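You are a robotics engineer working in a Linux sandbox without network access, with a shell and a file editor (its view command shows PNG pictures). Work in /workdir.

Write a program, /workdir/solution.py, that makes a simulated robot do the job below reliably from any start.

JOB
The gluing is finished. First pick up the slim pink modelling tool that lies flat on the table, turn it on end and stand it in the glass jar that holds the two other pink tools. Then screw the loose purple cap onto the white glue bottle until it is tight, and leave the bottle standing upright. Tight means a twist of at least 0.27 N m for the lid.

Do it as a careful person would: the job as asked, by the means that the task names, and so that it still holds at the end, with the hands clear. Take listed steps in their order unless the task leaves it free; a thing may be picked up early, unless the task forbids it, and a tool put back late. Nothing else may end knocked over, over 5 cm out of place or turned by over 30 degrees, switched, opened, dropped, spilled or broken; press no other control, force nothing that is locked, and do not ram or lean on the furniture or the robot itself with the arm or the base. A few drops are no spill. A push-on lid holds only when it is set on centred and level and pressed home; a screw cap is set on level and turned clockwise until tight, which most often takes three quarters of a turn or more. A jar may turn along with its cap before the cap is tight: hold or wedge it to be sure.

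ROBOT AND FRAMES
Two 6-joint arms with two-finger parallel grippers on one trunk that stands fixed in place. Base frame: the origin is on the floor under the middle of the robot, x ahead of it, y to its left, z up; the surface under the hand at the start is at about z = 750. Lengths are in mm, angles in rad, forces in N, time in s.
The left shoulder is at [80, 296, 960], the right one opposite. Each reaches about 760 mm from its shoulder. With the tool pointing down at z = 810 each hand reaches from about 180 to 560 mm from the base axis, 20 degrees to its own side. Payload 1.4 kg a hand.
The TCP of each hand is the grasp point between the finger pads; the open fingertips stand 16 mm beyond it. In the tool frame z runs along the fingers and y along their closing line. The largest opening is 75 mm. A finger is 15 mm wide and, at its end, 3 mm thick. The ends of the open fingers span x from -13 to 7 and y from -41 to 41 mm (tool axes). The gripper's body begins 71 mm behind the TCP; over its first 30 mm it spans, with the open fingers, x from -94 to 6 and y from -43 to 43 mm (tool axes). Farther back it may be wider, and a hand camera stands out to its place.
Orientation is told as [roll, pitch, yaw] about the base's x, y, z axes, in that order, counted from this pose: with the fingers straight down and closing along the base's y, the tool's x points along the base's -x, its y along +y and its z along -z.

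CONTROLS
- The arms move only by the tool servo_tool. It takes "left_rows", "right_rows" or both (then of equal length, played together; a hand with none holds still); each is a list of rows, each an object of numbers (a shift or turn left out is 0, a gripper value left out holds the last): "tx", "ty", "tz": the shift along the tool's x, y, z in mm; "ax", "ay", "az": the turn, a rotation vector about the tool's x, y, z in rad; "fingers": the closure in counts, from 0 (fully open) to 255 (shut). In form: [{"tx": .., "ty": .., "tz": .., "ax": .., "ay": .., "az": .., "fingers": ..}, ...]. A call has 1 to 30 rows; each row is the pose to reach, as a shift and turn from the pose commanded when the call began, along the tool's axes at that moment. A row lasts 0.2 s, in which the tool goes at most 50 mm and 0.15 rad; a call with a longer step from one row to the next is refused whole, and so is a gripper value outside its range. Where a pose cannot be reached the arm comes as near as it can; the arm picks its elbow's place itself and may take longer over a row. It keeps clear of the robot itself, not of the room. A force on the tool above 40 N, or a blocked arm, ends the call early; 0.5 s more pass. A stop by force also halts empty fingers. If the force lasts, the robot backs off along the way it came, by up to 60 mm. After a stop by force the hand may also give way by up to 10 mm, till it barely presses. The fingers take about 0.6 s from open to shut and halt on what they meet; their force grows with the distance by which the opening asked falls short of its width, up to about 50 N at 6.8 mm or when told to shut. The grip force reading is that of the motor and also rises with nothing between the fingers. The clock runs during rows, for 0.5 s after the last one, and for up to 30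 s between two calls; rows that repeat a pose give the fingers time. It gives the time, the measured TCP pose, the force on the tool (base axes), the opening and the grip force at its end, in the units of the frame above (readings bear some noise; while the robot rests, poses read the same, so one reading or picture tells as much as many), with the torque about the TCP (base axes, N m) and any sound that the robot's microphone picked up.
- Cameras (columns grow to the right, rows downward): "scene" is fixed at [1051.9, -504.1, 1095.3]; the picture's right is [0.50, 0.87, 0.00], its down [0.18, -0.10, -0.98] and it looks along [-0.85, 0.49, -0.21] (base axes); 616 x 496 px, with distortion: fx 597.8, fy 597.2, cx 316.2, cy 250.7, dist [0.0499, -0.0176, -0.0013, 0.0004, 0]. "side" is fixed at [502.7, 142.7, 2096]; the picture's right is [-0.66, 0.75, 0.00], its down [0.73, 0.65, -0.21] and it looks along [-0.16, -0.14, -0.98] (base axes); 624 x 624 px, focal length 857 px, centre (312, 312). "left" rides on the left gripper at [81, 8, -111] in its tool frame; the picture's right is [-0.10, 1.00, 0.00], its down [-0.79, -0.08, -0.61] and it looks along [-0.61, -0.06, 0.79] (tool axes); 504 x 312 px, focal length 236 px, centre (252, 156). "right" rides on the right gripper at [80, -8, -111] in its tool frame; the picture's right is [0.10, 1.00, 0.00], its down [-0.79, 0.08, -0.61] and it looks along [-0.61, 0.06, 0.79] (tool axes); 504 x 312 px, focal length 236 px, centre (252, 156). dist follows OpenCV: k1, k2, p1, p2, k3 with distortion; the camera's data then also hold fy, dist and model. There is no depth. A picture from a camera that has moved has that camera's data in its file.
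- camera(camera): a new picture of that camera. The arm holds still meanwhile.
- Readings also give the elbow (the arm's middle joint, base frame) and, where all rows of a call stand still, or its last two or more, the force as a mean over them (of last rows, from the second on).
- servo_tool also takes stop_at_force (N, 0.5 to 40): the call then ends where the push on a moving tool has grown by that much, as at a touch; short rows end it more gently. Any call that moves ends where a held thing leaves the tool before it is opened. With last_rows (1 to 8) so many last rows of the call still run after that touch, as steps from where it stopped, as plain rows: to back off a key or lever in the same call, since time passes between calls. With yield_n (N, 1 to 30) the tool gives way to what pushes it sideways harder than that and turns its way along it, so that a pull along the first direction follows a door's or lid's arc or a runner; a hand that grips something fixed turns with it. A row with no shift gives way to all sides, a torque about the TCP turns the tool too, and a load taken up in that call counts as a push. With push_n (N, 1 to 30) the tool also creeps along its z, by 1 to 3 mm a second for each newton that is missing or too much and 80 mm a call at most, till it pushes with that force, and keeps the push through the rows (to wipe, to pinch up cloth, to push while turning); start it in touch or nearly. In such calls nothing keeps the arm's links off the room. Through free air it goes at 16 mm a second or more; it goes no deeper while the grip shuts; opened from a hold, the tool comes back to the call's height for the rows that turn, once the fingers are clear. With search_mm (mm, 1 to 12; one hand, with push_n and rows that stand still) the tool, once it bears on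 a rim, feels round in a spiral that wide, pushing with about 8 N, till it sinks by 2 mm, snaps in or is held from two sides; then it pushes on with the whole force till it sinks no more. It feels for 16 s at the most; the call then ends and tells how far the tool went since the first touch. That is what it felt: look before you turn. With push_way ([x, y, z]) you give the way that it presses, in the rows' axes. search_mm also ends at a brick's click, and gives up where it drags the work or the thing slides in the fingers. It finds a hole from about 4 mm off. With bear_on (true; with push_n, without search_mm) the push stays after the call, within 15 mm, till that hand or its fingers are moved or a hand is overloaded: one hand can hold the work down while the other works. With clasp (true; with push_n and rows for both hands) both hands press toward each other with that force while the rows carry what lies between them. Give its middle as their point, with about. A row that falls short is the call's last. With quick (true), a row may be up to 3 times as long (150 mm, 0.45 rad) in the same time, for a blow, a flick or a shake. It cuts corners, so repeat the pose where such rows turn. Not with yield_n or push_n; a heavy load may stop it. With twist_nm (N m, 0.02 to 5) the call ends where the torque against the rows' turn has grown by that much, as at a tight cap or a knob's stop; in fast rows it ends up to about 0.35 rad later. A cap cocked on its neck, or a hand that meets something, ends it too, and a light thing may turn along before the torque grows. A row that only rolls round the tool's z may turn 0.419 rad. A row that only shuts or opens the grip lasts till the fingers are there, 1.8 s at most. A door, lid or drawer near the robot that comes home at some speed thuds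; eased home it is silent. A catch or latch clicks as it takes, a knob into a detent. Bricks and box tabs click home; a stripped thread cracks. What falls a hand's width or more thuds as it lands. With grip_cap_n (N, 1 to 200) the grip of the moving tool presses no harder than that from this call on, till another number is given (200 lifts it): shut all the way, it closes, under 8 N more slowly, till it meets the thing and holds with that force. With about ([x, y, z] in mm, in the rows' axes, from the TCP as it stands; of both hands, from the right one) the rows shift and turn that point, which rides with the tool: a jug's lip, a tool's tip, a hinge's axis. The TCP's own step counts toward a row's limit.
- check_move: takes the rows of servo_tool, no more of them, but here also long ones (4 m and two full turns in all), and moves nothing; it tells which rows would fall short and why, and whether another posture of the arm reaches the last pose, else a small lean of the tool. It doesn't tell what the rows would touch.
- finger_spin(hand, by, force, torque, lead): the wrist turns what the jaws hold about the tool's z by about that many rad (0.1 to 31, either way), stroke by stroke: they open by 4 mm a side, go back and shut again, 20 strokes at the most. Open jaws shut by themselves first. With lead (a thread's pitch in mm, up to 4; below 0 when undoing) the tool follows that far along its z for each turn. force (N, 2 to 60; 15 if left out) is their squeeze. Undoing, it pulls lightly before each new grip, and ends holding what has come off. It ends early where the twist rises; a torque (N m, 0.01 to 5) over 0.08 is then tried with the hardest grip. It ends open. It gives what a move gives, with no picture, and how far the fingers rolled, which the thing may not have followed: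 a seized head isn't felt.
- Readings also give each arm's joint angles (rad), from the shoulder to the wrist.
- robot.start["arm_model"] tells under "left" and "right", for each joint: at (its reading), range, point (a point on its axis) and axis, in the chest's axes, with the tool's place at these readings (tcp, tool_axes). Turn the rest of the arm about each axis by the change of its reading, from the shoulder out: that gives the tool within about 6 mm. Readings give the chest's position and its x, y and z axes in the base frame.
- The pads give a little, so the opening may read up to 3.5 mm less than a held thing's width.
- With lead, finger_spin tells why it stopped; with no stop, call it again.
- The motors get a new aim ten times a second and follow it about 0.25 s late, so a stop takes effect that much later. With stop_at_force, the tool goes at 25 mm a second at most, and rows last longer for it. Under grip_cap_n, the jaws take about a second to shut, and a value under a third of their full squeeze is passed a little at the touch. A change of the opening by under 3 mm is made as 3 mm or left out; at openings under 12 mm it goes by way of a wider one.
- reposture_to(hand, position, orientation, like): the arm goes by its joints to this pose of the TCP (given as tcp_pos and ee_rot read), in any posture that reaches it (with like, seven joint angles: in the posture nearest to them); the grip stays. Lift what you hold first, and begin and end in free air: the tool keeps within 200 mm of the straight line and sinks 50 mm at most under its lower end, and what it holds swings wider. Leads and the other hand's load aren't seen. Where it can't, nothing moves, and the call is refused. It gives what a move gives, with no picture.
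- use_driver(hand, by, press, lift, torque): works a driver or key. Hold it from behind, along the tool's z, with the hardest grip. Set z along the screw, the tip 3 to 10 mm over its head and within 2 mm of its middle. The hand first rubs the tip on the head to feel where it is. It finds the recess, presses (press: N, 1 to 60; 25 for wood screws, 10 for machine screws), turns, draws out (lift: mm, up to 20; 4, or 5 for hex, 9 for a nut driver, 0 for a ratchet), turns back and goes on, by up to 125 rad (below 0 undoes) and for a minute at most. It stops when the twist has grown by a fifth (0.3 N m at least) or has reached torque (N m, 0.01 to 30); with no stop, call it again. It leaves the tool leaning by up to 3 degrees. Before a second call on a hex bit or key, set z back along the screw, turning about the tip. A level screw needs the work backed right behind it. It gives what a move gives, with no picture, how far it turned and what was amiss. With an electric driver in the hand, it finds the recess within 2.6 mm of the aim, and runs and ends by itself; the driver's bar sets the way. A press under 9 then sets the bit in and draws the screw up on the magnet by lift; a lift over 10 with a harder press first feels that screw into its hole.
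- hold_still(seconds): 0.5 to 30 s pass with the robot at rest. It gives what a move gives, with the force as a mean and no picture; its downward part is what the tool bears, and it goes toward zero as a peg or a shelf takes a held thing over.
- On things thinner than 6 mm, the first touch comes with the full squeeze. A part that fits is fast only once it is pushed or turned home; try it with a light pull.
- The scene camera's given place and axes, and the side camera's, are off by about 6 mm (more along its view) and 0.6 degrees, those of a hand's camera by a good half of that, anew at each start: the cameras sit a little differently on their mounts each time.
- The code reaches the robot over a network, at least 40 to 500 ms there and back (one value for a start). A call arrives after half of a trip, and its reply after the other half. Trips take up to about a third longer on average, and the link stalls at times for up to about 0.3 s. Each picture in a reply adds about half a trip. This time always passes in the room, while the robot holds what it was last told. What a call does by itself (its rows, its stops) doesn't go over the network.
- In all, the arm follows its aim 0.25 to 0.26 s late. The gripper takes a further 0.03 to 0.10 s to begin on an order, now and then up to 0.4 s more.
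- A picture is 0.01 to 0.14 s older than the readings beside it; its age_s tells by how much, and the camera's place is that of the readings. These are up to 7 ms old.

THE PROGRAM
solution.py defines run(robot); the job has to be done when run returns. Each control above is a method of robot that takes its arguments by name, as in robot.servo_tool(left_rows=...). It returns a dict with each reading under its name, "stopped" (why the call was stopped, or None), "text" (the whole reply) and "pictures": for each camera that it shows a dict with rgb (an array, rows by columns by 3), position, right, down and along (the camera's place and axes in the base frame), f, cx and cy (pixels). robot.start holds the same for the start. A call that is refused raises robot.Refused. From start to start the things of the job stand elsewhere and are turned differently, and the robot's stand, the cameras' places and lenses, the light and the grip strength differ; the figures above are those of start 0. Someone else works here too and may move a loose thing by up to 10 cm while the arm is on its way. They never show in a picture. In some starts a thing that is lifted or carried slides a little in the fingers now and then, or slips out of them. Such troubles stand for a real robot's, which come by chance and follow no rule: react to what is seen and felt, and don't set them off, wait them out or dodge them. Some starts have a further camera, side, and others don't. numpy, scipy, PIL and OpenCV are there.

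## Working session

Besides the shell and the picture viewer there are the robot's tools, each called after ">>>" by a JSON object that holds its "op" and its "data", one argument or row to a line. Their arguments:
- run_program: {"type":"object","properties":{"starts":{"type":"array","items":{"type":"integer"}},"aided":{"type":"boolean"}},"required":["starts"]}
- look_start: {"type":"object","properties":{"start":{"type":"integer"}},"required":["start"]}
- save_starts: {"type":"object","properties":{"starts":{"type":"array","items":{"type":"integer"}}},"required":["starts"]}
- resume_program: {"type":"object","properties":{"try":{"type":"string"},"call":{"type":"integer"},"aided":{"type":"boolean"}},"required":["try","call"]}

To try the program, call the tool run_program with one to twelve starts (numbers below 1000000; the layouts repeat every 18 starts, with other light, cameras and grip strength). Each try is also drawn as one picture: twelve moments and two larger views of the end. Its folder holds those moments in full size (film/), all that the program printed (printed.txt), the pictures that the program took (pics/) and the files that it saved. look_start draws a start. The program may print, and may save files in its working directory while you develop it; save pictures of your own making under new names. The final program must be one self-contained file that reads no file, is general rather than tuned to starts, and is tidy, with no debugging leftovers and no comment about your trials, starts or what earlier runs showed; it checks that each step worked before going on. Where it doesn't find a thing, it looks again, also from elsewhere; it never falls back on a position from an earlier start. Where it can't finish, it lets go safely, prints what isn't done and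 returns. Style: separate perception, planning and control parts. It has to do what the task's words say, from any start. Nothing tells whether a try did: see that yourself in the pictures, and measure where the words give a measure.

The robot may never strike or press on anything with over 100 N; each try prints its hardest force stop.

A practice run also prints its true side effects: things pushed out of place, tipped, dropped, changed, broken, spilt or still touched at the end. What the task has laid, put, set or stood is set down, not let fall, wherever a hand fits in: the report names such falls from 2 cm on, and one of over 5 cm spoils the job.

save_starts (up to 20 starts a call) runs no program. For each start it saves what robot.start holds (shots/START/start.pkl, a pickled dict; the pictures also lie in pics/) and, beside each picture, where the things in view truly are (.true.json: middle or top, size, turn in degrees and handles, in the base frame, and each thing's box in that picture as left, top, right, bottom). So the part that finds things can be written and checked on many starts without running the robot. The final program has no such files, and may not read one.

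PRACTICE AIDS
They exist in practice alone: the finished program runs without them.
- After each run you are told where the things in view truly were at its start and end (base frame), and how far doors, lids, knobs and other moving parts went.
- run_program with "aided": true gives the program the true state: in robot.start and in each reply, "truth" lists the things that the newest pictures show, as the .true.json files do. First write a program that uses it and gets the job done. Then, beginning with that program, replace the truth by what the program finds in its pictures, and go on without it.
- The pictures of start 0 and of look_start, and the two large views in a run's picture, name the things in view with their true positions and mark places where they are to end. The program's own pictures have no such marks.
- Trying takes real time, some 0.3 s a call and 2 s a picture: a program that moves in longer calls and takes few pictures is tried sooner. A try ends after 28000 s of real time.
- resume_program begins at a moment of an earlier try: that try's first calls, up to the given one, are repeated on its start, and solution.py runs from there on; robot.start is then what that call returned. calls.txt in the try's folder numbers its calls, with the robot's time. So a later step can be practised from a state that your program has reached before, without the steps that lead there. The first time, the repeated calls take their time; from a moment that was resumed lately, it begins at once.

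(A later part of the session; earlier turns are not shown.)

```bash
cd /workdir && cat src/23_heights.py src/25_scene.py src/30_space.py src/35_plans.py
```

```text
# ---------------------------------------------------------------------------
# Perception: the heights of everything else
# ---------------------------------------------------------------------------

SHRINK = 0.6                                                     # size of the pictures used for stereo
SWEEP = TABLE_Z + 380 - 1 / np.linspace(1 / 386, 1 / 135, 96)    # heights that stereo tries
LEVELS = TABLE_Z + CELL * np.arange(100)
GRID = np.stack(np.broadcast_arrays(MAP_X[:, None], MAP_Y, 0.0), -1)


def level_homography(view, z):
    """From (x, y, 1) on a level to the pixels of a shrunk view."""
    lens = np.array([[view.f, 0, view.centre[0] + 0.5], [0, view.f, view.centre[1] + 0.5], [0, 0, 1]])
    shrink = np.array([[SHRINK, 0, -0.5], [0, SHRINK, -0.5], [0, 0, 1]])
    return shrink @ lens @ view.camera.R.T @ np.c_[np.eye(3)[:, :2], z * UP - view.camera.p]


def shrunk(view):
    light = cv2.resize(view.logs[..., 2] + 0.5 * view.logs[..., 0], None, None, SHRINK, SHRINK, cv2.INTER_AREA)
    return light, cv2.resize(view.free, light.shape[::-1], interpolation=cv2.INTER_NEAREST)


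def stereo_points(view, others):
    """Base-frame points on the edges in a view, by matching them with other views."""
    light, free = shrunk(view)
    edges = np.nonzero(cv2.Canny((light * 50).clip(0, 255).astype(np.uint8), 10, 22, L2gradient=True) * free)

    def local_mean(image):
        return cv2.blur(image, (5, 5))[edges]

    mean = local_mean(light)
    variance = local_mean(light * light) - mean ** 2
    scores = np.zeros((len(others), len(SWEEP), len(mean)), np.float32)
    for j, other in enumerate(others):
        images = shrunk(other)
        for k, z in enumerate(SWEEP):
            warp = level_homography(other, z) @ np.linalg.inv(level_homography(view, z))
            copy, seen = (cv2.warpPerspective(image, warp, light.shape[::-1], flags=cv2.WARP_INVERSE_MAP | way)
                          for image, way in zip(images, (cv2.INTER_LINEAR, cv2.INTER_NEAREST)))
            level = local_mean(copy)
            spread = variance + local_mean(copy * copy) - level ** 2 + 0.25 * (mean - level) ** 2 + 1e-3
            scores[j, k] = 2 * seen[edges] * (local_mean(copy * light) - mean * level) / spread
    scores = np.sort(scores, 0)[-2:].mean(0)
    best, top = scores.argmax(0), scores.max(0)
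    rival = np.where(abs(np.arange(len(SWEEP))[:, None] - best) > 4, scores, 0).max(0)
    points = view.on_level((np.c_[edges[::-1]] + 0.5) / SHRINK - 0.5, SWEEP[best][:, None])
    return points[(top > 0.62) & (top > rival + 0.05) & (top > scores[:3].max(0) + 0.08)]


def stereo_solids(views):
    """Cells (x, y, level) in which several views agree on an edge."""
    clouds = []
    for view in views:
        baselines = np.array([np.linalg.norm(other.camera.p - view.camera.p) for other in views])
        clouds.append(stereo_points(view, [views[i] for i in baselines.argsort() if baselines[i] > 35][:6]))
    points = np.vstack(clouds)
    points = points[sum(cKDTree(cloud).query(points)[0] < 4.5 for cloud in clouds) >= 3]
    cells = np.round((points - GRID[0, 0] - TABLE_Z * UP) / CELL).astype(int)
    solid = np.zeros(GRID.shape[:2] + LEVELS.shape, bool)
    solid[tuple(cells[((cells >= 0) & (cells < solid.shape)).all(1)].T)] = True
    return solid


def thin_things(view):
    """Where a view differs from its close surroundings."""
    image = (view.logs * [100, 100, 45] + [128, 128, 0]).clip(0, 255).astype(np.uint8)
    contrast = np.linalg.norm(cv2.GaussianBlur(image.astype(np.float32), (0, 0), 0.7) - cv2.medianBlur(image, 21), axis=2)
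    return cv2.dilate(ramp(contrast, 6, 14), np.ones((3, 3), np.uint8))


def rods(views, solid):
    """Cells of thin things that rise from tall solids: nearly every view shows something there."""
    votes, count = np.zeros((2,) + solid.shape, np.float32)
    for view in views:
        image = thin_things(view)
        for k in np.flatnonzero((LEVELS > TABLE_Z + 95) & (LEVELS < TABLE_Z + 245)):
            values, seen = view.sample(image, GRID + LEVELS[k] * UP)
            seen &= np.linalg.norm(GRID + LEVELS[k] * UP - view.camera.p, axis=2) < 430
            votes[..., k] += seen * values
            count[..., k] += seen
    parts = ndimage.label(votes > 0.74 * (count + 1.5), np.ones((3, 3, 3)))[0]
    return np.isin(parts, parts[solid & (parts > 0)])


def height_map(views):
    solid = stereo_solids(views)
    heights = ((solid | rods(views, solid)) * LEVELS).max(2).clip(TABLE_Z)
    tall = np.where(heights > TABLE_Z + 190, heights, 0)         # fewer views see these: give them room
    return np.maximum(ndimage.grey_closing(heights, 3), ndimage.maximum_filter(tall, 7))


def bare_map(views, shade):
    """Cells in which the table looks bare, or at most `shade` darker."""
    votes, points = 0, GRID + TABLE_Z * UP
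    for view in views:
        values, seen = view.sample(cv2.GaussianBlur(view.tint, (0, 0), 1), points)
        red, blue, light = cv2.split(values)
        bare = (np.hypot(red, blue) < 0.1 + 0.15 * shade) & (light < 0.45) & (light > -shade)
        votes = votes + (seen & (footprint(view, points) < 3)) * np.where(bare, 1, -0.6)
    return votes > 0


def litter_map(views):
    """Cells in which something thin lies on the table, such as a cord."""
    points, votes, count = GRID + (TABLE_Z + 1) * UP, 0, 0
    for view in views:
        values, seen = view.sample(cv2.dilate(thin_things(view) * (view.tint[..., 2] > 0), np.ones((3, 3))), points)
        seen &= footprint(view, points) < 3
        votes, count = votes + seen * values, count + seen
    return votes > 0.5 * (count + 1)


def large_parts(cells, least):
    parts = ndimage.label(cells, np.ones((3, 3)))[0]
    return cells & (np.bincount(parts.ravel())[parts] >= least)


def table_top(views):
    """The cells that lie on the table."""
    large = large_parts(ndimage.binary_opening(bare_map(views, 0.4), np.ones((7, 7))), 600)
    outline = cv2.convexHull(cv2.findNonZero(large.astype(np.uint8)))
    return cv2.fillConvexPoly(np.zeros(large.shape, np.uint8), outline, 1) > 0


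def jar_contents(views, rim):
    """Points on the pink tools that stand in the jar, counted from the middle of its rim."""
    across, down = np.arange(-39, 40, 3.0), np.arange(8 - JAR_HEIGHT, 40, 3.0)
    points = np.stack(np.meshgrid(across, across, down), -1)
    samples = [view.sample(pink(view), rim + points) for view in views]
    share = sum(values * seen for values, seen in samples) / (1 + sum(seen for _, seen in samples))
    return points[share > 0.6 * share.max()]
class Scene:
    """What is known of the table: the job's things, and the heights of all else."""

    def __init__(self, views):
        self.tool, self.jar = find_tool(views), find_jar(views)
        self.cap, self.bottle = find_cap(views), find_bottle(views)
        top = table_top(views)
        self.bare = top & ~large_parts(~bare_map(views, 0.9) | litter_map(views), 18)
        self.clutter = np.where(ndimage.binary_dilation(top, iterations=4), height_map(views), TABLE_Z)
        self.jar_tools, self.jar_tips = np.zeros((2, 0, 3))
        if self.jar is not None:
            self.jar_tools = jar_contents(views, self.jar)
            tips = within(self.jar, 50) & (self.clutter > self.jar[2] + 22)
            self.jar_tips = (GRID + self.clutter[..., None] * UP)[tips] - self.jar
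        for place, radius in ((self.jar, 50), (self.cap, 26), (self.bottle, 38)):
            if place is not None:
                fringe = within(place, radius + 7) & (self.clutter > TABLE_Z + 70) & (place is self.bottle)
                self.clutter[within(place, radius) | fringe] = TABLE_Z
                self.bare[within(place, radius)] = True
        if self.tool is not None:
            for place in self.tool.at(np.arange(-80, 81, 8)):
                self.bare[within(place, 11)] = True

    def heights(self, without=""):
        """The map of heights with the job's standing things drawn in."""
        columns = []
        if self.jar is not None:
            columns += [(self.jar + 4 * UP, JAR_RADIUS)] + [(self.jar + tip, 3) for tip in self.jar_tips]
        if self.cap is not None and "cap" not in without:
            columns.append((self.cap + CAP_HEIGHT * UP, CAP_RADIUS))
        if self.bottle is not None and "bottle" not in without:
            columns += [(self.bottle + rise * UP, radius) for rise, radius in BOTTLE_OUTLINE]
        heights = self.clutter.copy()
        for top, radius in columns:
            heights = np.maximum(heights, within(top, radius) * top[2])
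        return heights

    def bare_room(self, without=""):
        """How far each cell is from anything that is not bare table, in mm."""
        return ndimage.distance_transform_edt(self.bare & (self.heights(without) < TABLE_Z + 6), CELL) - CELL / 2


def within(place, radius):
    """The cells round a place."""
    return np.hypot(GRID[..., 0] - place[0], GRID[..., 1] - place[1]) <= radius


def read_map(values, points):
    cells = (np.asarray(points)[..., :2] - GRID[0, 0, :2]) / CELL
    return ndimage.map_coordinates(values, np.moveaxis(cells, -1, 0), order=1)
# ---------------------------------------------------------------------------
# Planning: the shapes of the arms, the free space, and routes through it
# ---------------------------------------------------------------------------

def beads(a, b, radius, step):
    """Spheres (x, y, z, r) strung from a to b."""
    a, b = np.array(a, float), np.array(b, float)
    share = np.linspace(0, 1, int(np.ceil(np.linalg.norm(b - a) / step)) + 1)[:, None]
    return np.c_[a + share * (b - a), np.full(len(share), radius)]


# the finger on the +y side when shut: at each z, how far it reaches along -x and along +y
FINGER = np.vstack([beads([7, y, z], [back, y, z], 0, 12)
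                    for z, back, thick in [(16, -10, 3), (6, -17, 4), (-5, -26, 7), (-15, -37, 10), (-25, -48, 14),
                                           (-33, -59, 18), (-41, -72, 23), (-49, -100, 29), (-66, -100, 29)]
                    for y in (0, thick)])
HAND_BODY = np.vstack([beads([-84, y, -78], [-4, y, -78], 14, 16) for y in (-33, -11, 11, 33)]
                      + [beads([-44, 0, -100], [-44, 0, -180], 30, 16), [[-82, 0, -102, 19]]])
NOTHING = np.zeros((0, 4))


def fingers(gap):
    finger = FINGER + [0, gap / 2, 0, 0]
    return np.vstack([finger, finger * [1, -1, 1, 1]])


class Body:
    """An arm, its hand and the hand's load as spheres that ride on the links."""

    def __init__(self, arm, gap, load=NOTHING):
        chain, box = arm.chain, arm.camera.world([0, 0, -11])
        self.arm = arm
        self.hand = np.vstack([load, fingers(gap), HAND_BODY, [[*box, 19]], beads([-16, 0, -130], box, 6, 12)])
        motor = chain.home.world(chain.wrist) + chain.axes[4] * chain.signs[4] * 52
        parts = {5: np.c_[chain.home.world(self.hand[:, :3]), self.hand[:, 3]],
                 3: np.vstack([[[*motor, 41]], beads(chain.points[3], motor, 36, 30)]),
                 2: np.vstack([[[*chain.points[3], 46]], beads(chain.points[2], chain.points[3], 38, 35)])}
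        spheres = np.vstack(list(parts.values()))
        self.centres, self.radii = spheres[:, :3], spheres[:, 3]
        self.joint = np.repeat(list(parts), [len(part) for part in parts.values()])
        self.tips = np.flatnonzero((self.hand[:, 2] > -20) | (np.arange(len(self.hand)) < len(load)))

    def at(self, path):
        """The spheres' centres for each set of joint angles."""
        chain, params, path = self.arm.chain, self.arm.params, np.array(path)
        angles = path + self.arm.offsets(path, params) - chain.q0
        centres = np.repeat(self.centres[None], len(path), 0)
        for j in reversed(range(6)):
            R, end = Rotation.from_rotvec(-angles[:, j, None] * chain.axes[j]).as_matrix(), (self.joint >= j).sum()
            centres[:, :end] = (centres[:, :end] - chain.points[j]) @ R + chain.points[j]
        return centres + params[6:9]

    def spheres(self, q):
        return np.c_[self.at([q])[0], self.radii]


def sphere_gap(a, b):
    return float((cdist(a[:, :3], b[:, :3]) - a[:, 3:] - b[:, 3]).min())


class Space:
    """Distances to whatever stands on the table, and to the spheres of the other arm."""

    def __init__(self, heights, spheres=NOTHING):
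        solid = (LEVELS <= heights[..., None]) & (heights[..., None] > TABLE_Z + 2.5 * CELL)
        for x, y, z, radius in spheres:
            rows, columns = np.nonzero(within((x, y), radius + CELL))
            centres = GRID[rows, columns, None] + LEVELS[:, None] * UP
            solid[rows, columns] |= np.linalg.norm(centres - [x, y, z], axis=2) < max(radius - CELL / 2, CELL)
        self.field = ndimage.distance_transform_edt(~solid, CELL).astype(np.float32) - CELL / 2

    def distances(self, points):
        cells = (points - GRID[0, 0] - TABLE_Z * UP) / CELL
        return ndimage.map_coordinates(self.field, np.moveaxis(cells, -1, 0), order=1, cval=200.0)

    def gaps(self, body, path, touching=False):
        """The least room round a body for each set of joint angles; `touching` tips may be on the table."""
        centres = body.at(path)
        heights = centres[..., 2] - TABLE_Z
        heights[:, body.tips] += 200 * touching
        return (np.minimum(self.distances(centres), heights) - body.radii).min(1)

    def room(self, body, poses, touching=False):
        """The least room at some hand poses; very negative where the arm does not reach one."""
        path = []
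        for pose in poses:
            path.append(body.arm.solve(pose))
            if body.arm.slack(path[-1]) < 0.04:
                return -999.0
        return float(self.gaps(body, path, touching).min())


LEVERS = np.array([450, 450, 350, 250, 200, 130])     # about how far the hand goes for each joint's rad


def filled(corners, step=9.0):
    """Joint angles at short steps through some corners."""
    return np.vstack([np.linspace(a, b, 2 + int(np.linalg.norm((b - a) * LEVERS) / step))[1:]
                      for a, b in zip(corners, corners[1:])])


def route(body, space, start, goal, wanted=32.0):
    """Corners of a short way in joint space that keeps well clear of everything, or None."""
    def cost(vias):
        corners = np.vstack([start, vias, goal])
        lack = (wanted - space.gaps(body, filled(corners))).clip(0)
        return np.linalg.norm(np.diff(corners, axis=0) * LEVERS, axis=1).sum() + (lack ** 3).sum() / 40 + 4 * lack.max() ** 2

    if space.gaps(body, filled([start, goal])).min() > wanted:
        return [goal]
    lowest, highest = (body.arm.chain.limits + [0.05, -0.05]).T
    lowest[2] = 0.5
    guesses = [start + np.outer(shares, goal - start) - np.outer([0.7, 1, 1, 0.7], lift) * size
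               for shares in ([0, 0.2, 0.8, 1], [0.2, 0.4, 0.6, 0.8]) for size in (0, 0.12, 0.25, 0.45)
               for lift in ([0, 1, 0, 0, 0, 0], [0, 1, -0.4, -0.6, 0, 0])]
    best, vias = min(((cost(v), v) for v in np.clip(guesses, lowest, highest)), key=lambda pair: pair[0])
    random = np.random.default_rng(0)
    for spread in np.geomspace(35, 5, 350):
        change = random.normal(size=6) * (random.random(6) < 0.6) * spread / LEVERS
        trial = np.clip(vias + np.outer(random.random(4) < 0.4, change), lowest, highest)
        if (value := cost(trial)) < best:
            best, vias = value, trial
    ends, least = space.gaps(body, [start, goal]).min(), space.gaps(body, filled([start, *vias, goal])).min()
    return [*vias, goal] if least > min(ends - 3, 6) else None
# ---------------------------------------------------------------------------
# Planning: where to look from
# ---------------------------------------------------------------------------

# bearing from the arm's base toward the other side, radius, height, outward tilt, twist, finger gap
SURVEY = [(-8, 280, 1025, 6, 0, 75), (-5, 370, 1030, 14, 15, 75), (-2, 430, 1040, 20, 60, 75),
          (8, 430, 1040, 20, 100, 75), (20, 440, 1030, 18, 108, 0), (28, 470, 1035, 22, 70, 0),
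          (22, 370, 1025, 13, 45, 0), (16, 290, 1020, 6, 15, 0), (18, 220, 1020, 2, -5, 0),
          (42, 260, 1020, 4, 0, 0), (36, 360, 1030, 14, 0, 0), (42, 440, 1030, 19, -15, 0),
          (52, 470, 1030, 22, -65, 0), (56, 430, 1030, 15, -105, 0), (40, 470, 1035, 22, -105, 0),
          (22, 440, 1035, 20, -100, 0)]
PARKED = (-22, 260, 1070, 18, 0)


def posture(arm, bearing, radius, z, tilt, twist):
    """Joint angles for a hand pose told about the arm's own base, alike for both sides."""
    inward = -np.sign(arm.chain.base[1])
    az = inward * np.radians(bearing)
    R = hand_axes(az, np.radians(tilt)) @ turn([0, 0, -inward * np.radians(twist)])
    return arm.solve(Pose(at_height(arm.chain.base + radius * heading(az), z), R))


def straight(arm, a, b, step=10.0):
    """Joint angles along a straight move, or None if it leaves the arm's range."""
    length = max(np.linalg.norm(b.p - a.p), 150 * np.linalg.norm(rotvec(a.R.T @ b.R)))
    path = [arm.solve(a.toward(b, share)) for share in np.linspace(0, 1, 2 + int(length / step))[1:]]
    return path if min(map(arm.slack, path)) > 0 else None


def sees(camera, space, target):
    """Whether a point is in the part of the picture that shut fingers leave free, with nothing before it."""
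    x, y, depth = camera.local(target)
    framed = abs(x) < 0.8 * depth and -0.5 * depth < y < min(1.2 * abs(x) - 0.3 * depth, 0.25 * depth)
    return framed and space.distances(np.linspace(camera.p, target + 45 * unit(camera.p - target), 25)).min() > 3


def viewpoints(body, space, targets, count):
    """Joint angles from which a hand's camera sees some points, close by and from different sides."""
    arm, found, chosen = body.arm, [], []
    for bearing, radius, tilt, twist in product(range(-15, 60, 8), range(240, 520, 45), (2, 22), range(-110, 111, 22)):
        q = posture(arm, bearing, radius, 1030, tilt + (radius - 235) / 11, twist)
        if arm.slack(q) > 0.05:
            camera = arm.camera_pose(q)
            if all(sees(camera, space, target) for target in targets) and space.gaps(body, [q])[0] > 25:
                found.append((q, camera.p - np.mean(targets, 0)))

    def worth(index):
        offset = found[index][1]
        return min([0.5] + [np.linalg.norm(unit(offset) - unit(other)) for _, other in chosen]) / np.linalg.norm(offset)

    while found and len(chosen) < count:
        chosen.append(found.pop(max(range(len(found)), key=worth)))
    return sorted((q for q, _ in chosen), key=lambda q: q[5])
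```

```bash
cd /workdir && cat src/36_toolplans.py e4.py rp.py; echo ------; cat e5.py e6.py
```

```text
# ---------------------------------------------------------------------------
# Planning: the modelling tool
# ---------------------------------------------------------------------------

TOOL_GAP = 23.0             # opening of the fingers round the tool
TOOL_END_GRIP = 36.0        # how far from its middle the tool is held to stand it in the jar
HOVER = 40.0                # height from which a hand goes straight down to a grip
AMPLE = 12.0                # more room than this is no better


class ToolGrip:
    """A way to hold the lying tool: the hand's body toward one end, and its camera toward the other."""

    def __init__(self, way, along, pitch, roll):
        self.way, self.along, self.pitch, self.roll = way, along, np.radians(pitch), np.radians(roll)

    def pose(self, rod, rise=0.0):
        axis = self.way * rod.axis
        R = turn(self.roll * axis) @ hand_axes(azimuth(axis), self.pitch)
        lowest = (fingers(2 * TOOL_RADIUS)[:, :3] @ R[2]).min()
        return Pose.placing([-1.5, 0, 12], rod.at(self.way * self.along), R).shifted(
            (rise - lowest - TOOL_RADIUS + R[2] @ [-1.5, 0, 12]) * UP)

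    def held(self, rod):
        """The tool in the hand's frame, its axis toward the short end."""
        pose = self.pose(rod)
        return Rod(pose.local(rod.centre), self.way * rod.axis @ pose.R)

    def room(self, body, space, rod):
        return space.room(body, [self.pose(rod, rise) for rise in (HOVER, 0)], touching=True)


def tool_spheres(held):
    return beads(*held.at([-TOOL_LENGTH / 2, TOOL_LENGTH / 2]), TOOL_RADIUS, 10)


def jar_slot(scene):
    """A nearly upright place in the jar that is clear of the other tools and leans away from them."""
    others = cKDTree(np.vstack([scene.jar_tools, [0, 0, 999]]))
    slots = []
    for bearing, swing in product(np.radians(np.arange(0, 360, 10)), np.radians([-30, 30])):
        foot, neck = 16 * heading(bearing) - (JAR_HEIGHT - 6) * UP, 18 * heading(bearing + swing)
        slots.append((others.query(np.linspace(foot, neck, 12)[2:])[0].clip(0, 18).__pow__(-2).mean(), foot, neck))
    _, foot, neck = min(slots, key=lambda slot: slot[0])
    return Rod(scene.jar + foot + TOOL_LENGTH / 2 * unit(neck - foot), neck - foot)


def holding(held, rod, yaw):
    """The hand pose, pointing toward `yaw`, that has the held tool at a nearly upright place."""
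    def frame(axis, ahead):
        side = unit(np.cross(axis, ahead))
        return np.array([axis, side, np.cross(axis, side)]).T
    return Pose.placing(held.centre, rod.centre, frame(rod.axis, heading(yaw)) @ frame(held.axis, UP).T)


def plan_insertion(arm, space, scene, held, slot):
    """Room, and the hand's poses over the jar, down in it, and drawn back from it."""
    body, best = Body(arm, TOOL_GAP), (-999.0, None)
    body.radii[body.tips] = -30                # the fingertips are meant to come close to the rim
    sunk = holding(held, slot, 0).world(FINGER[FINGER[:, 2] > -30, :3])[:, 2].min() - (scene.jar[2] + 9)
    place = Rod(slot.at(max(-sunk, 0)), slot.axis)
    radial = azimuth(scene.jar - arm.chain.base)
    for swing in np.radians(np.arange(-50, 51, 10)):
        down = holding(held, place, radial + swing)
        over = down.shifted((scene.jar[2] + 22 - place.at(-TOOL_LENGTH / 2)[2]) * slot.axis)
        back = down.shifted(-65 * heading(radial + swing) + 12 * UP)
        room = space.room(body, [over.toward(down, share) for share in (1, 0, 0.3, 0.6)] + [back])
        best = max(best, (min(room, 30) - 6 * abs(swing), (over, down, back)), key=first)
    return best


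def first(pair):
    return pair[0]


def end_grips(arm, space, scene):
    """Grips near either end of the tool, each with what it costs at the jar."""
    grips, slot = [], jar_slot(scene)
    for pitch in (-14, -9, -3, 3):
        held = ToolGrip(1, TOOL_END_GRIP, pitch, 0).held(scene.tool)
        cost = max(AMPLE + 6 - plan_insertion(arm, space, scene, held, slot)[0], 0)
        grips += [(cost + abs(roll) / 8, ToolGrip(way, TOOL_END_GRIP, pitch, roll))
                  for way, roll in product((1, -1), (0, -6, 6, -12, 12)) if cost < 25]
    least = min((cost for cost, _ in grips), default=0)
    return [(cost - least, grip) for cost, grip in grips]


def laying_places(scene):
    """Bare places for the tool, each with the effort of getting it there."""
    bare, rod, places = scene.bare_room(), scene.tool, []
    for x, y, swing in product(*[np.arange(-150, 151, 10)] * 2, np.radians(np.arange(-90, 91, 10))):
        place = Rod(rod.centre + [x, y, 0], heading(azimuth(rod.axis) + swing))
        if read_map(bare, place.centre[None])[0] > 5:
            spare = read_map(bare, place.at(np.linspace(-82, 82, 21))).min()
            if spare > 5:
                places.append((np.hypot(x, y) / 40 + 3 * abs(swing) + max(12 - spare, 0) / 2, place))
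    return sorted(places, key=first)[:700]


def plan_tool(arm, scene, enough):
    """The grip to take; and, if the tool cannot be taken by an end where it lies, how and where to lay it down."""
    space, body = Space(scene.heights()), Body(arm, TOOL_GAP)
    ends = end_grips(arm, space, scene)

    def rate(grips, rod):
        return [(min(grip.room(body, space, rod), AMPLE) - cost, grip) for cost, grip in grips]

    def best(grips, rod):
        return max(rate(grips, rod), key=first, default=(-999.0, None))

    plans = [(*best(ends, scene.tool), None)]
    if plans[0][0] < enough:
        grips = [(abs(along) / 25 + (abs(pitch) + abs(roll)) / 8, ToolGrip(way, along, pitch, roll)) for way, along, pitch, roll
                 in product((1, -1), range(-36, 25, 6), (-10, 0, 10, 20, 30), (0, -6, 6, -12, 12))]
        takes = sorted(rate(grips, scene.tool), key=first)[-25:]
        places = [(best(ends, place)[0] - effort, place) for effort, place in laying_places(scene)]
        for (worth, place), (taking, grip) in product(sorted(places, key=first)[-12:], takes):
            laying, lay = best([(abs(roll) / 8, ToolGrip(grip.way, grip.along, np.degrees(grip.pitch), roll))
                                for roll in (0, -6, 6, -12, 12)], place)
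            marks = [worth, taking, laying]
            plans.append((min(marks) + np.mean(marks) / 4, grip, (lay, place)))
    worth, grip, relay = max(plans, key=first)
    DBG['plan'] = plans[0][0], worth, len(ends)
    return (grip, relay) if worth > -4 else (None, None)
def run(robot):
    import os
    print(os.getcwd(),os.path.exists('/workdir/ref.png'))
    link=Link(Rec(robot));L,R=Hand(link,'left'),Hand(link,'right');views=[]
    for h in(R,L):
        b=h.arm.chain.base;q=h.arm.solve(Pose(at_height(b+240*heading(azimuth(h.pose.p-b)),1020),h.pose.R))
        h.follow([q,posture(h.arm,*PARKED)])
    for h in(R,L):
        for v in SURVEY:
            ok=h.follow([posture(h.arm,*v[:5])],gap=v[5],rest=2);views.append(h.look())
            if not ok: print('short',v,link.readings['text'])
        h.follow([posture(h.arm,*PARKED)])
    save()
# development: rebuild views from a log
from sol import *
import pickle,sys,time
np.set_printoptions(precision=2,suppress=True,linewidth=170)
class Fake:
    def __init__(s,st): s.start=st
def replay(d,upto=None):
    Lg=pickle.load(open(d+'/log.pkl','rb'));f=Fake(Lg[0][2]);link=Link(f);H={n:Hand(link,n) for n in('left','right')};views=[]
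    for n,(k,kw,r) in enumerate(Lg[1:upto],1):
        if k=='camera':
            if kw['camera'] not in H: continue
            f.camera=lambda camera,r=r:r;v=H[kw['camera']].look();v.pic=r['pictures'][kw['camera']];v.n=n;v.truth=r.get('truth');views.append(v)
        else:
            link.readings.update(r)
            for nm,h in H.items():
                rows=kw.get(nm+'_rows')
                if k=='servo_tool' and not rows: continue
                if k!='servo_tool' and kw.get('hand')!=nm: continue
                q0=getattr(h,'qlast',None)
                if k!='servo_tool' or r['stopped'] or 'out of reach' in r['text'] or 'push_n' in kw: h.command=h.read_pose()
                else:
                    w=rows[-1];h.command=Pose(h.command.world([w.get(a,0) for a in('tx','ty','tz')]),h.command.R@turn([w.get(a,0) for a in('ax','ay','az')]))
                if q0 is not None: h.track=getattr(h,'track',[])+[(h.q,h.aim,q0)]
                h.qlast=h.q
    return H,views,Lg
def startno(d): return int(d.rstrip('/').split('start')[-1])
def loaded(d):
    H,V,Lg=replay(d);C=pickle.load(open(d+'/cal.pkl','rb'))
    for k in H: H[k].arm.params=C[k]
    for v in V: v.update()
    note_table_colour(V[:32]);tr={}
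    for r in Lg:
        for t in r[2].get('truth',[]):
            n=t['name']
            if n=='lid' and t['size'][2]!=18: continue
            tr.setdefault(n,np.array(t.get('centre',t.get('top'))))
    return H,V,Lg,tr
------
rad=np.radians
def run(robot):
  try:
    link,L,R,V=resume(robot,'006_start0',40,'006_start0')
    cap=find_cap(V);mouth=find_bottle(V);sp=truespace(0,cap-[420,110,750]);print(cap,mouth)
    hs=hand_spheres(L.arm,48);out=[]
    for y in range(-180,180,5):
        ps=[Pose.placing([-1,0,16],cap+UP*(3+dz),hand_axes(rad(y))) for dz in(0,30,70,120,170)];qs=[L.arm.solve(p) for p in ps]
        if min(map(L.arm.slack,qs))<.03: continue
        out.append((min(sp.clearance(arm_spheres(L.arm,q,hs)) for q in qs),y))
    print(sorted(out)[::-1][:6]);y=rad(max(out)[1]);Rg=hand_axes(y)
    G=lambda dz,c=None:Pose.placing([-1,0,16],(cap if c is None else c)+UP*(3+dz),Rg)
    b=L.arm.chain.base;hi=Pose(at_height(cap,1010),turn(-.3*heading(azimuth(cap-b)+np.pi/2))@Rg)
    L.follow([L.arm.solve(hi),L.arm.solve(G(170))],gap=48);st(L,'hover');print(L.pose.p-G(170).p)
    for dz in(170,90,40):
        L.line(G(dz));print('line',L.pose.p-G(dz).p);n=len(LOG);L.settle(G(dz));print('settle',len(LOG)-n,L.pose.p-G(dz).p)
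        v=L.look();c,qq=fit_cap([v],cap);print('cap',c,qq)
    cap=c;L.line(G(0),30);st(L,'down');L.settle(G(0));print(L.pose.p-G(0).p);L.look()
    L.set_gap(0,rows=7,grip_cap_n=20);st(L,'grip');L.look()
    L.line(G(175));st(L,'up');L.look();tru()
  finally: save()
rad=np.radians
def run(robot):
  try:
    link,L,R,V=resume(robot,'015_start0',183,'007_start0')
    def rep(i):
        L.look();r=link.readings;print(i,'%.0f'%np.degrees(azimuth(-L.pose.R[:,0])),L.read('torque')[2],R.read('torque')[2],r['stopped'] or '',[l for l in r['text'].split('\n') if not l.startswith(('left','right','time','chest'))],tr1()[17:].replace(' ','').replace('lid',''))
    c=L.pose.world([-1,0,9]);T=lambda y:Pose.placing([-1,0,9],c,hand_axes(rad(y),rad(-35)))
    for k in range(3):
        L.line(L.pose.turned(UP*.04,c),rest=2);rep('ease');L.set_gap(38);L.line(T(103));L.settle(T(103));L.set_gap(0,rows=6);rep('grip')
        for y in range(97,72,-6): L.line(T(y),40,rest=3);rep(y)
  finally: save()
```

View /workdir/start0/pics/000_side.png

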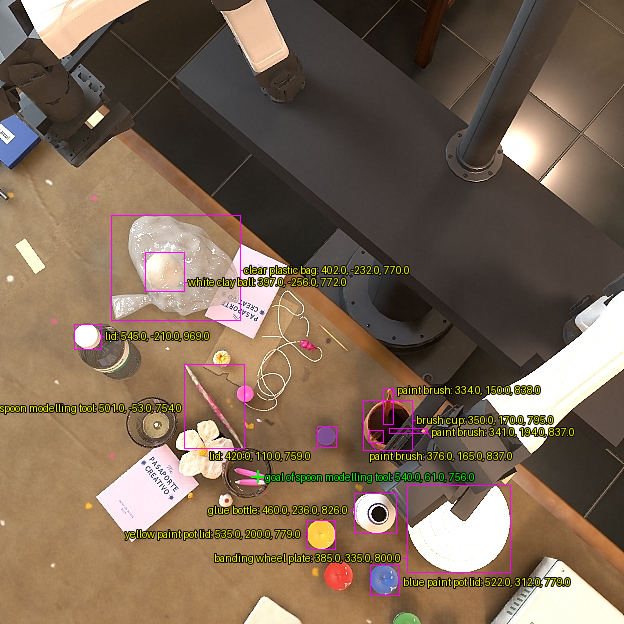

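View /workdir/start0/pics/000_scene.png

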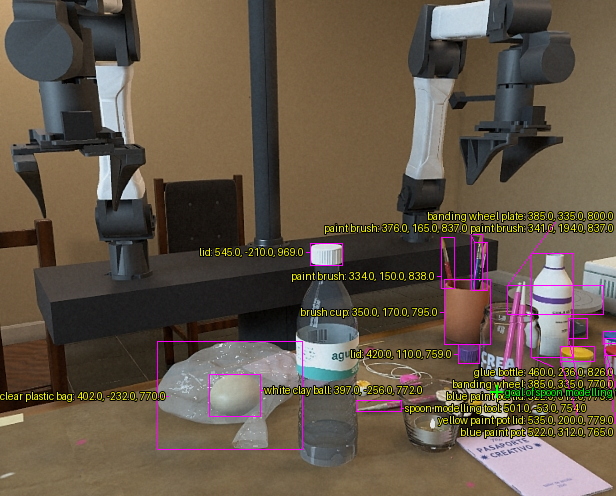

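```bash
cd /workdir && for d in 018_start0 019_start5 020_start1; do echo == $d; cat runs/$d/printed.txt | cut -c1-220; done; cat m6.py; ls runs; cat truepose.py | head -60
```

```text
== 018_start0
68 (-21.26150608062744, np.float64(8.861613518340453), 40) {'way': 1, 'along': -36, 'pitch': np.float64(0.0), 'roll': np.float64(-0.20943951023931956)}
70 tool 0.5 [2.9 0.8 0. ] 77.07
72 tool 0.49 [ 0.5  -0.48  0.  ] 77.32
78 down [-0.5 -1.5 -0.9] [-1.2, -0.5, 1.6]
79 closed 7.0 [ 0.3 -1.1 -1.1]
81 held 0.0 [-37.5   0.3  13.2] [-37.5   0.3  13.2] 7.0
86 (7.84637451171875, 7.84637451171875, 40) {'way': 1, 'along': 36.0, 'pitch': np.float64(-0.05235987755982989), 'roll': np.float64(-0.20943951023931956)}
88 tool 0.49 [ -6.1 -16.    0. ] 79.19
91 tool 0.51 [-0.27  0.57  0.  ] 76.25
97 down [-1.7 -0.4 -1.4] [-1.1, -1.4, 1.9]
98 closed 7.2 [-0.11 -0.81 -0.92]
100 held 0.53 [24.3 -0.  15. ] [34.4  0.3 15.5] 7.0
103 held 0.48 [24.3 -0.1 15. ] [34.4  0.3 15.5] 7.0
109 jar 22.07 0.62 [ 0.62 -0.68 -0.67]
109 rod 0.21 [20.   0.3  8.7] [-1.    0.    0.01]
109 rod 0.23 [16.3 -0.4  8.7] [-1.    0.01  0.01]
109 rod 0.23 [16.4 -0.4  9. ] [-1.    0.01  0.01]
109 was [34.4  0.3 15.5] [-1.    0.   -0.05]
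113 in 11.75 [-0.02  0.37 -0.81] [-1.3, -3.0, 2.1]
spoon[545, 53, 830]y10t65 tool [540, 61, 756]y111tNone cone [547, 73, 826]y129t73 ball [538, 66, 825]y116t69 glass[540, 61, 809]y111t0
== 019_start5
68 (-1.6868797540664673, np.float64(10.136170164741438), 40) {'way': 1, 'along': -36, 'pitch': np.float64(0.0), 'roll': np.float64(-0.10471975511965978)}
73 tool 0.96 [5.5 2.4 0. ] 77.49
76 tool 0.95 [ 1.  -1.2  0. ] 77.85
80 down [ 1.1 -0.1  0.9] [0.8, 0.6, 2.6]
Traceback (most recent call last):
  File "solution.py", line 1467, in run
    drift=T.take(grip)
  File "solution.py", line 1391, in take
    hand.close(30)
    ~~~~~~~~~~^^^^
  File "solution.py", line 1333, in close
    self._send([self.command] * 6, gap=0, grip_cap_n=force)
    ~~~~~~~~~~^^^^^^^^^^^^^^^^^^^^^^^^^^^^^^^^^^^^^^^^^^^^^
  File "solution.py", line 1280, in _send
    raise Setback(f"the {self.name} arm stopped: {reply['stopped'] or 'out of reach'}")
<run_path>.Setback: the right arm stopped: stopped in row 2 (right hand): the held thing left the tool; the commanded pose is now the measured one
== 020_start1
68 (np.float64(-31.858402729034424), np.float64(9.03046460681497), 30) {'way': 1, 'along': -30, 'pitch': np.float64(0.5235987755982988), 'roll': np.float64(0.0)}
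70 tool 0.95 [2.3 0.  0. ] 78.43
73 tool 0.93 [-0.1  2.1  0. ] 78.27
79 down [ 0.3  0.  -1.1] [0.4, -1.2, 1.5]
80 closed 8.2 [-0.6  0.4 -2. ]
90 (np.float64(12.0), np.float64(12.0), 30) {'way': -1, 'along': 36.0, 'pitch': np.float64(-0.24434609527920614), 'roll': np.float64(0.0)}
94 tool 0.97 [0.99 0.81 0.  ] 77.82
96 tool 0.97 [0.37 0.94 0.  ] 78.06
101 down [-0.2  -0.24 -0.71] [-2.0, 0.6, 1.6]
102 closed 0.3 [2.1 0.5 1.1]
111 jar 14.97 0.48 [ 0.1 -1.6 -0.7]
111 rod 0.65 [ 67.6 -10.5  19.5] [-0.92  0.29 -0.25]
111 was [33.  -0.  22.4] [-0.97  0.   -0.24]
114 in 21.21 [-0.3  0.3  1.1] [-0.1, -0.2, 2.6]
spoon[604, -193, 754]y79t0
spoon[604, -193, 754]y79t0
spoon[604, -193, 754]y79t0 tool [490, 61, 756]y111tNone ball [487, 66, 825]y116t69 cone [497, 73, 826]y129t73 glass[490, 61, 809]y111t0
import pickle,sys,cv2,numpy as np
L=pickle.load(open(sys.argv[1]+'/log.pkl','rb'))
ims=[list(r['pictures'].values())[0]['rgb'] for k,kw,r in L if k=='camera']
a,b=int(sys.argv[2]),int(sys.argv[3]);ims=ims[a:b];n=int(sys.argv[4]) if len(sys.argv)>4 else 3
while len(ims)%n: ims.append(ims[0]*0)
cv2.imwrite('v/a.png',np.vstack([np.hstack(ims[i:i+n]) for i in range(0,len(ims),n)])[...,::-1])
003_start0
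004_start0
004_start10
004_start3
004_start6
005_start3
006_start0
006_start1
006_start10
006_start15
006_start24
006_start5
007_start0
008_start0
009_start0
010_start0
011_start0
012_start0
013_start0
014_start0
015_start0
016_start0
017_start0
017_start1
017_start10
017_start15
017_start20
017_start27
017_start4
017_start5
018_start0
019_start5
020_start1
# development only
from ref import *
import os
def cylbox(p,t):
    c=np.array(t['centre']);r=t['size'][0]/2;z0,z1=t['foot_top_z'];a=np.linspace(0,6.283,60)
    P=np.vstack([np.c_[c[0]+r*np.cos(a),c[1]+r*np.sin(a),np.full(60,z)] for z in(z0,z1)])
    uv=project(p,P);return np.r_[uv.min(0),uv.max(0)]
def fixside(s):
    d=load(s);p=d['pictures']['side'];j=json.load(open(f'/workdir/shots/{s}/pics/000_side.true.json'))
    ts=[t for t in j['things'] if 'box' in t and 'size' in t and ('lid' in t['name'] or t['name'] in('sunflower bead',)) and min(t['box'])>0 and max(t['box'])<623]
    def res(x):
        q=posed(p,x);return np.r_[np.concatenate([(cylbox(q,t)-t['box'])/.5 for t in ts]),x[:3]/6,x[3:]/.008]
    r=least_squares(res,np.zeros(6),loss='soft_l1',x_scale=[1,1,1,.001,.001,.001]);return posed(p,r.x),len(ts),np.abs(r.fun).mean()
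def offset(s):
    return [np.array(k[1]) for k in truth(s%18) if k[0]=='tool jar'][0][:2]-[540,61]
def gray(o):
    g=np.log(o.astype(np.float32).mean(2)+8);return cv2.GaussianBlur(g,(0,0),.9)-cv2.GaussianBlur(g,(0,0),6)
def match(gref,mref,g,m,pts,R,h=10,thr=.7):
    out=[]
    for x,y in pts:
        if x-h-R<0 or y-h-R<0 or x+h+R>=g.shape[1] or y+h+R>=g.shape[0] or not m[y,x]: continue
        c=cv2.matchTemplate(g[y-h-R:y+h+R+1,x-h-R:x+h+R+1],gref[y-h:y+h+1,x-h:x+h+1],cv2.TM_CCOEFF_NORMED)
        _,mx,_,(a,b)=cv2.minMaxLoc(c)
        if mx<thr or a in(0,2*R) or b in(0,2*R): continue
        da=.5*(c[b,a-1]-c[b,a+1])/(c[b,a-1]-2*mx+c[b,a+1]-1e-9);db=.5*(c[b-1,a]-c[b+1,a])/(c[b-1,a]-2*mx+c[b+1,a]-1e-9)
        out.append((x,y,x+a-R+da,y+b-R+db))
    return np.array(out).reshape(-1,4)
def buildref():
    os_=[]
    for s in range(36):
        try: q,n,e=fixside(s)
        except Exception as ex: continue
        if n<3: continue
        o,m,_=ortho(q,offset(s),z=751);os_.append((s,o,m));print(s,n,round(e,2),end=' | ')
    st=np.array([np.where(m[...,None],o/np.median(o[200:260,500:640].reshape(-1,3),0)*[130,110,80],np.nan) for s,o,m in os_],np.float32)
    ref=np.nan_to_num(np.nanmedian(st,0)).clip(0,255).astype(np.uint8);cv2.imwrite('ref.png',ref[...,::-1])
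_R={}
def refpts():
    if not _R:
        ref=cv2.imread('/workdir/ref.png')[...,::-1];g=gray(ref);m=cv2.erode((ref.sum(2)>0).astype(np.uint8),np.ones((25,25)))
        def cut(x,y,r): cv2.circle(m,(int(y-Y0),int(x-X0)),r,0,-1)
        for c in [(545,-210,65),(580,-98,55),(540,61,60),(555,-10,50),(350,170,75),(455,205,70),(385,335,100),(390,-250,100),(535,200,38),(562,258,38),(522,312,38),(420,110,28),(438,-94,20),(454,-29,20),(331,-5,16),(490,-100,14),(501,-53,20),(508,-20,14)]: cut(*c)
        m[:28]=0;m[:200,730:]=0
        pts=cv2.goodFeaturesToTrack(g,500,.002,7,mask=m,blockSize=9).reshape(-1,2).astype(int)
        _R.update(g=g,m=m,pts=pts)
    return _R['g'],_R['m'],_R['pts']
def truecam(p,off):
    g0,m0,pts=refpts();q=p;x=np.zeros(6)
    for it,R in enumerate((45,12,4,3)):
        o,m,uv=ortho(q,off,z=751);M=match(g0,m0,gray(o),m,pts,R,h=13 if it==0 else 9,thr=.55 if it==0 else .7)
        if len(M)<8: return None
        P=np.c_[M[:,1]+X0+off[0],M[:,0]+Y0+off[1],np.full(len(M),751.)]
        U=project(q,np.c_[M[:,3]+X0+off[0],M[:,2]+Y0+off[1],np.full(len(M),751.)])
        if it==0:
            Hh,inl=cv2.estimateAffine2D(M[:,:2].copy(),M[:,2:].copy(),ransacReprojThreshold=4)
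            if inl is None: return None
            P=P[inl.ravel()>0];U=U[inl.ravel()>0]
        f=lambda x: np.r_[(project(posed(p,x),P)-U).ravel()/.5,x[:3]/(15 if it<2 else 40)]
        r=least_squares(f,x,loss='cauchy',x_scale=[1,1,1,.003,.003,.003]);x=r.x;q=posed(p,x)
    n=(np.hypot(*r.fun[:-3].reshape(-1,2).T)<2).sum()
```

```bash
cd /workdir && cat t7.py | head -40; cat t9.py | head -30; cat c19.py; cat build.sh; cat runs/016_start0/printed.txt | cut -c1-200 | head -30
```

```text
from world import *
np.set_printoptions(precision=0,suppress=True,linewidth=170)
rad=np.radians
s=0;off,b0=layout(s);A=arms(s);sp=Space(heights(s,['bottle']));Lf,Rt=A['left'],A['right']
ho,hc,hl=hand_spheres(Rt,66),hand_spheres(Rt,54),hand_spheres(Lf,38)
def worst(S,P):
    c=[sp.clearance(x[None]) for x in S];i=np.argmin(c);return round(c[i]),S[i],P.local(S[i,:3])
for b,(y,t,z),(l,ly) in [((450,110),(60,15,840),(0,50)),((450,110),(65,15,840),(-45,80)),((472,232),(90,15,825),(-45,90)),((472,232),(90,35,825),(-45,90)),((470,215),(90,25,825),(-45,100))]:
    b=np.r_[b,750.];P=Pose.placing([-2,0,6],at_height(b,z),hand_axes(rad(y),rad(90-t)));Q=Pose.placing([-1,0,9],b+148*UP,hand_axes(rad(ly),rad(l)))
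    for dz,back in((0,0),(8,25),(35,45),(90,60)):
        PP=P.shifted(UP*dz-back*P.R[:,2]);print('  R',dz,worst(arm_spheres(Rt,Rt.solve(PP),ho),PP))
    S=arm_spheres(Rt,Rt.solve(P),hc);T=arm_spheres(Lf,Lf.solve(Q),hl);D=cdist(S[:,:3],T[:,:3])-S[:,3:]-T[:,3];i,j=np.unravel_index(D.argmin(),D.shape)
    print(b,'L',worst(T,Q),'gap',round(D.min()),P.local(S[i,:3]),Q.local(T[j,:3]))
from rp import *
for s in(0,1,4,5,10,15,20,27):
    d=f'runs/017_start{s}';H,V,Lg,tr=loaded(d);S=pickle.load(open(d+'/scene.pkl','rb'));t=time.time();g,pl=plan_tool(H['right'].arm,S,6);lay=pl and pl[0];pl=pl and pl[1]
    print(s,'%.1fs'%(time.time()-t),np.array(DBG['plan'][:3]),g and (g.way,g.along,*np.degrees([g.pitch,g.roll]).round().tolist()),pl and ((pl.centre-S.tool.centre)[:2],round(np.degrees(azimuth(pl.axis)))),lay and np.degrees(lay.roll))
    h=S.heights();I=cv2.applyColorMap(((h-750)/240*255).clip(0,255).astype(np.uint8),cv2.COLORMAP_TURBO);I[(h<755)&S.bare]=(255,255,255);I=cv2.resize(I,None,fx=3,fy=3,interpolation=cv2.INTER_NEAREST)
    px=lambda p:(int((p[1]-MAP_Y[0])*.75+1.5),int((p[0]-MAP_X[0])*.75+1.5))
    for r,c in((S.tool,(255,0,255)),(pl,(0,160,0))):
        if r: cv2.line(I,px(r.at(-81)),px(r.at(81)),c,3)
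    ims=globals().get('ims',[])+[I[30:350,90:520]]
cv2.imwrite('v/a.png',np.vstack([np.hstack(ims[i:i+4]) for i in(0,4)]))
from rp import *
import sol
cv2.setNumThreads(1)
for d in sys.argv[1:]:
    H,V,Lg,tr=loaded(d);V=V[:32];h=pickle.load(open(d+'/hm.pkl','rb'))[0];sol.height_map=lambda v:h.copy()
    S=Scene(V);pickle.dump(S,open(d+'/scene.pkl','wb'));P=S.jar_tools
    print(d,len(P),len(S.jar_tips),S.jar_tips.mean(0),[P[abs(P[:,2]-z)<5,:2].mean(0).round() for z in(-90,-60,-30,0,20) if (abs(P[:,2]-z)<5).any()],P[:,2].min(),P[:,2].max())
#!/bin/bash
cd /workdir; python3 - "$@" <<'P'
import glob,sys
parts=[open(f).read().strip('\n') for f in sorted(glob.glob('src/*.py'))]
open('sol.py','w').write('\n\n\n'.join(parts)+'\n')
P
ease 72 0.21 -0.21  [] 7]y87t0[473,235,898]y-25t1
grip 103 0.13 0.01  [] 7]y87t0[473,235,898]y-25t0
97 100 0.49 -0.32  [] 7]y86t0[475,235,898]y-29t1
91 92 0.37 -0.33  [] 7]y79t1[475,236,898]y-36t1
85 87 0.71 -0.51  [] 7]y74t1[476,238,898]y-41t1
79 82 0.89 -0.71  [] 7]y72t0[479,237,898]y-43t0
73 75 1.0 -0.89  [] 7]y67t1[479,235,898]y-48t1
ease 76 0.53 -0.58  [] 7]y68t1[478,235,898]y-47t1
grip 103 -0.02 -0.11  [] 7]y69t2[474,234,898]y-46t2
97 102 0.95 -0.74  [] 7]y67t0[479,235,898]y-48t0
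91 93 0.78 -0.72  [] 7]y60t1[479,239,898]y-56t1
85 84 0.53 -0.47  [] 7]y52t3[476,240,898]y-64t3
79 80 0.72 -0.54  [] 7]y47t2[479,240,898]y-68t2
73 70 -0.04 -0.04 stopped in row 8 (right hand): the held thing left the tool; the commanded pose is now the measured one ['stopped in row 8 (right hand): the held thing left the tool; the commanded p
ease 72 -0.06 -0.04  [] 8]y39t7[474,246,899]y-76t7
grip 103 0.01 -0.06  [] 8]y38t7[468,254,899]y-77t7
97 98 0.04 -0.02  [] 8]y32t7[469,254,899]y-83t7
91 91 0.03 -0.02  [] 8]y26t6[471,255,899]y-89t6
85 86 0.07 -0.06  [] 8]y20t6[472,255,899]y-95t6
79 80 0.07 -0.02  [] 8]y14t6[473,254,899]y-101t6
73 74 0.07 -0.02  [] 8]y8t6[477,255,899]y-107t6
```

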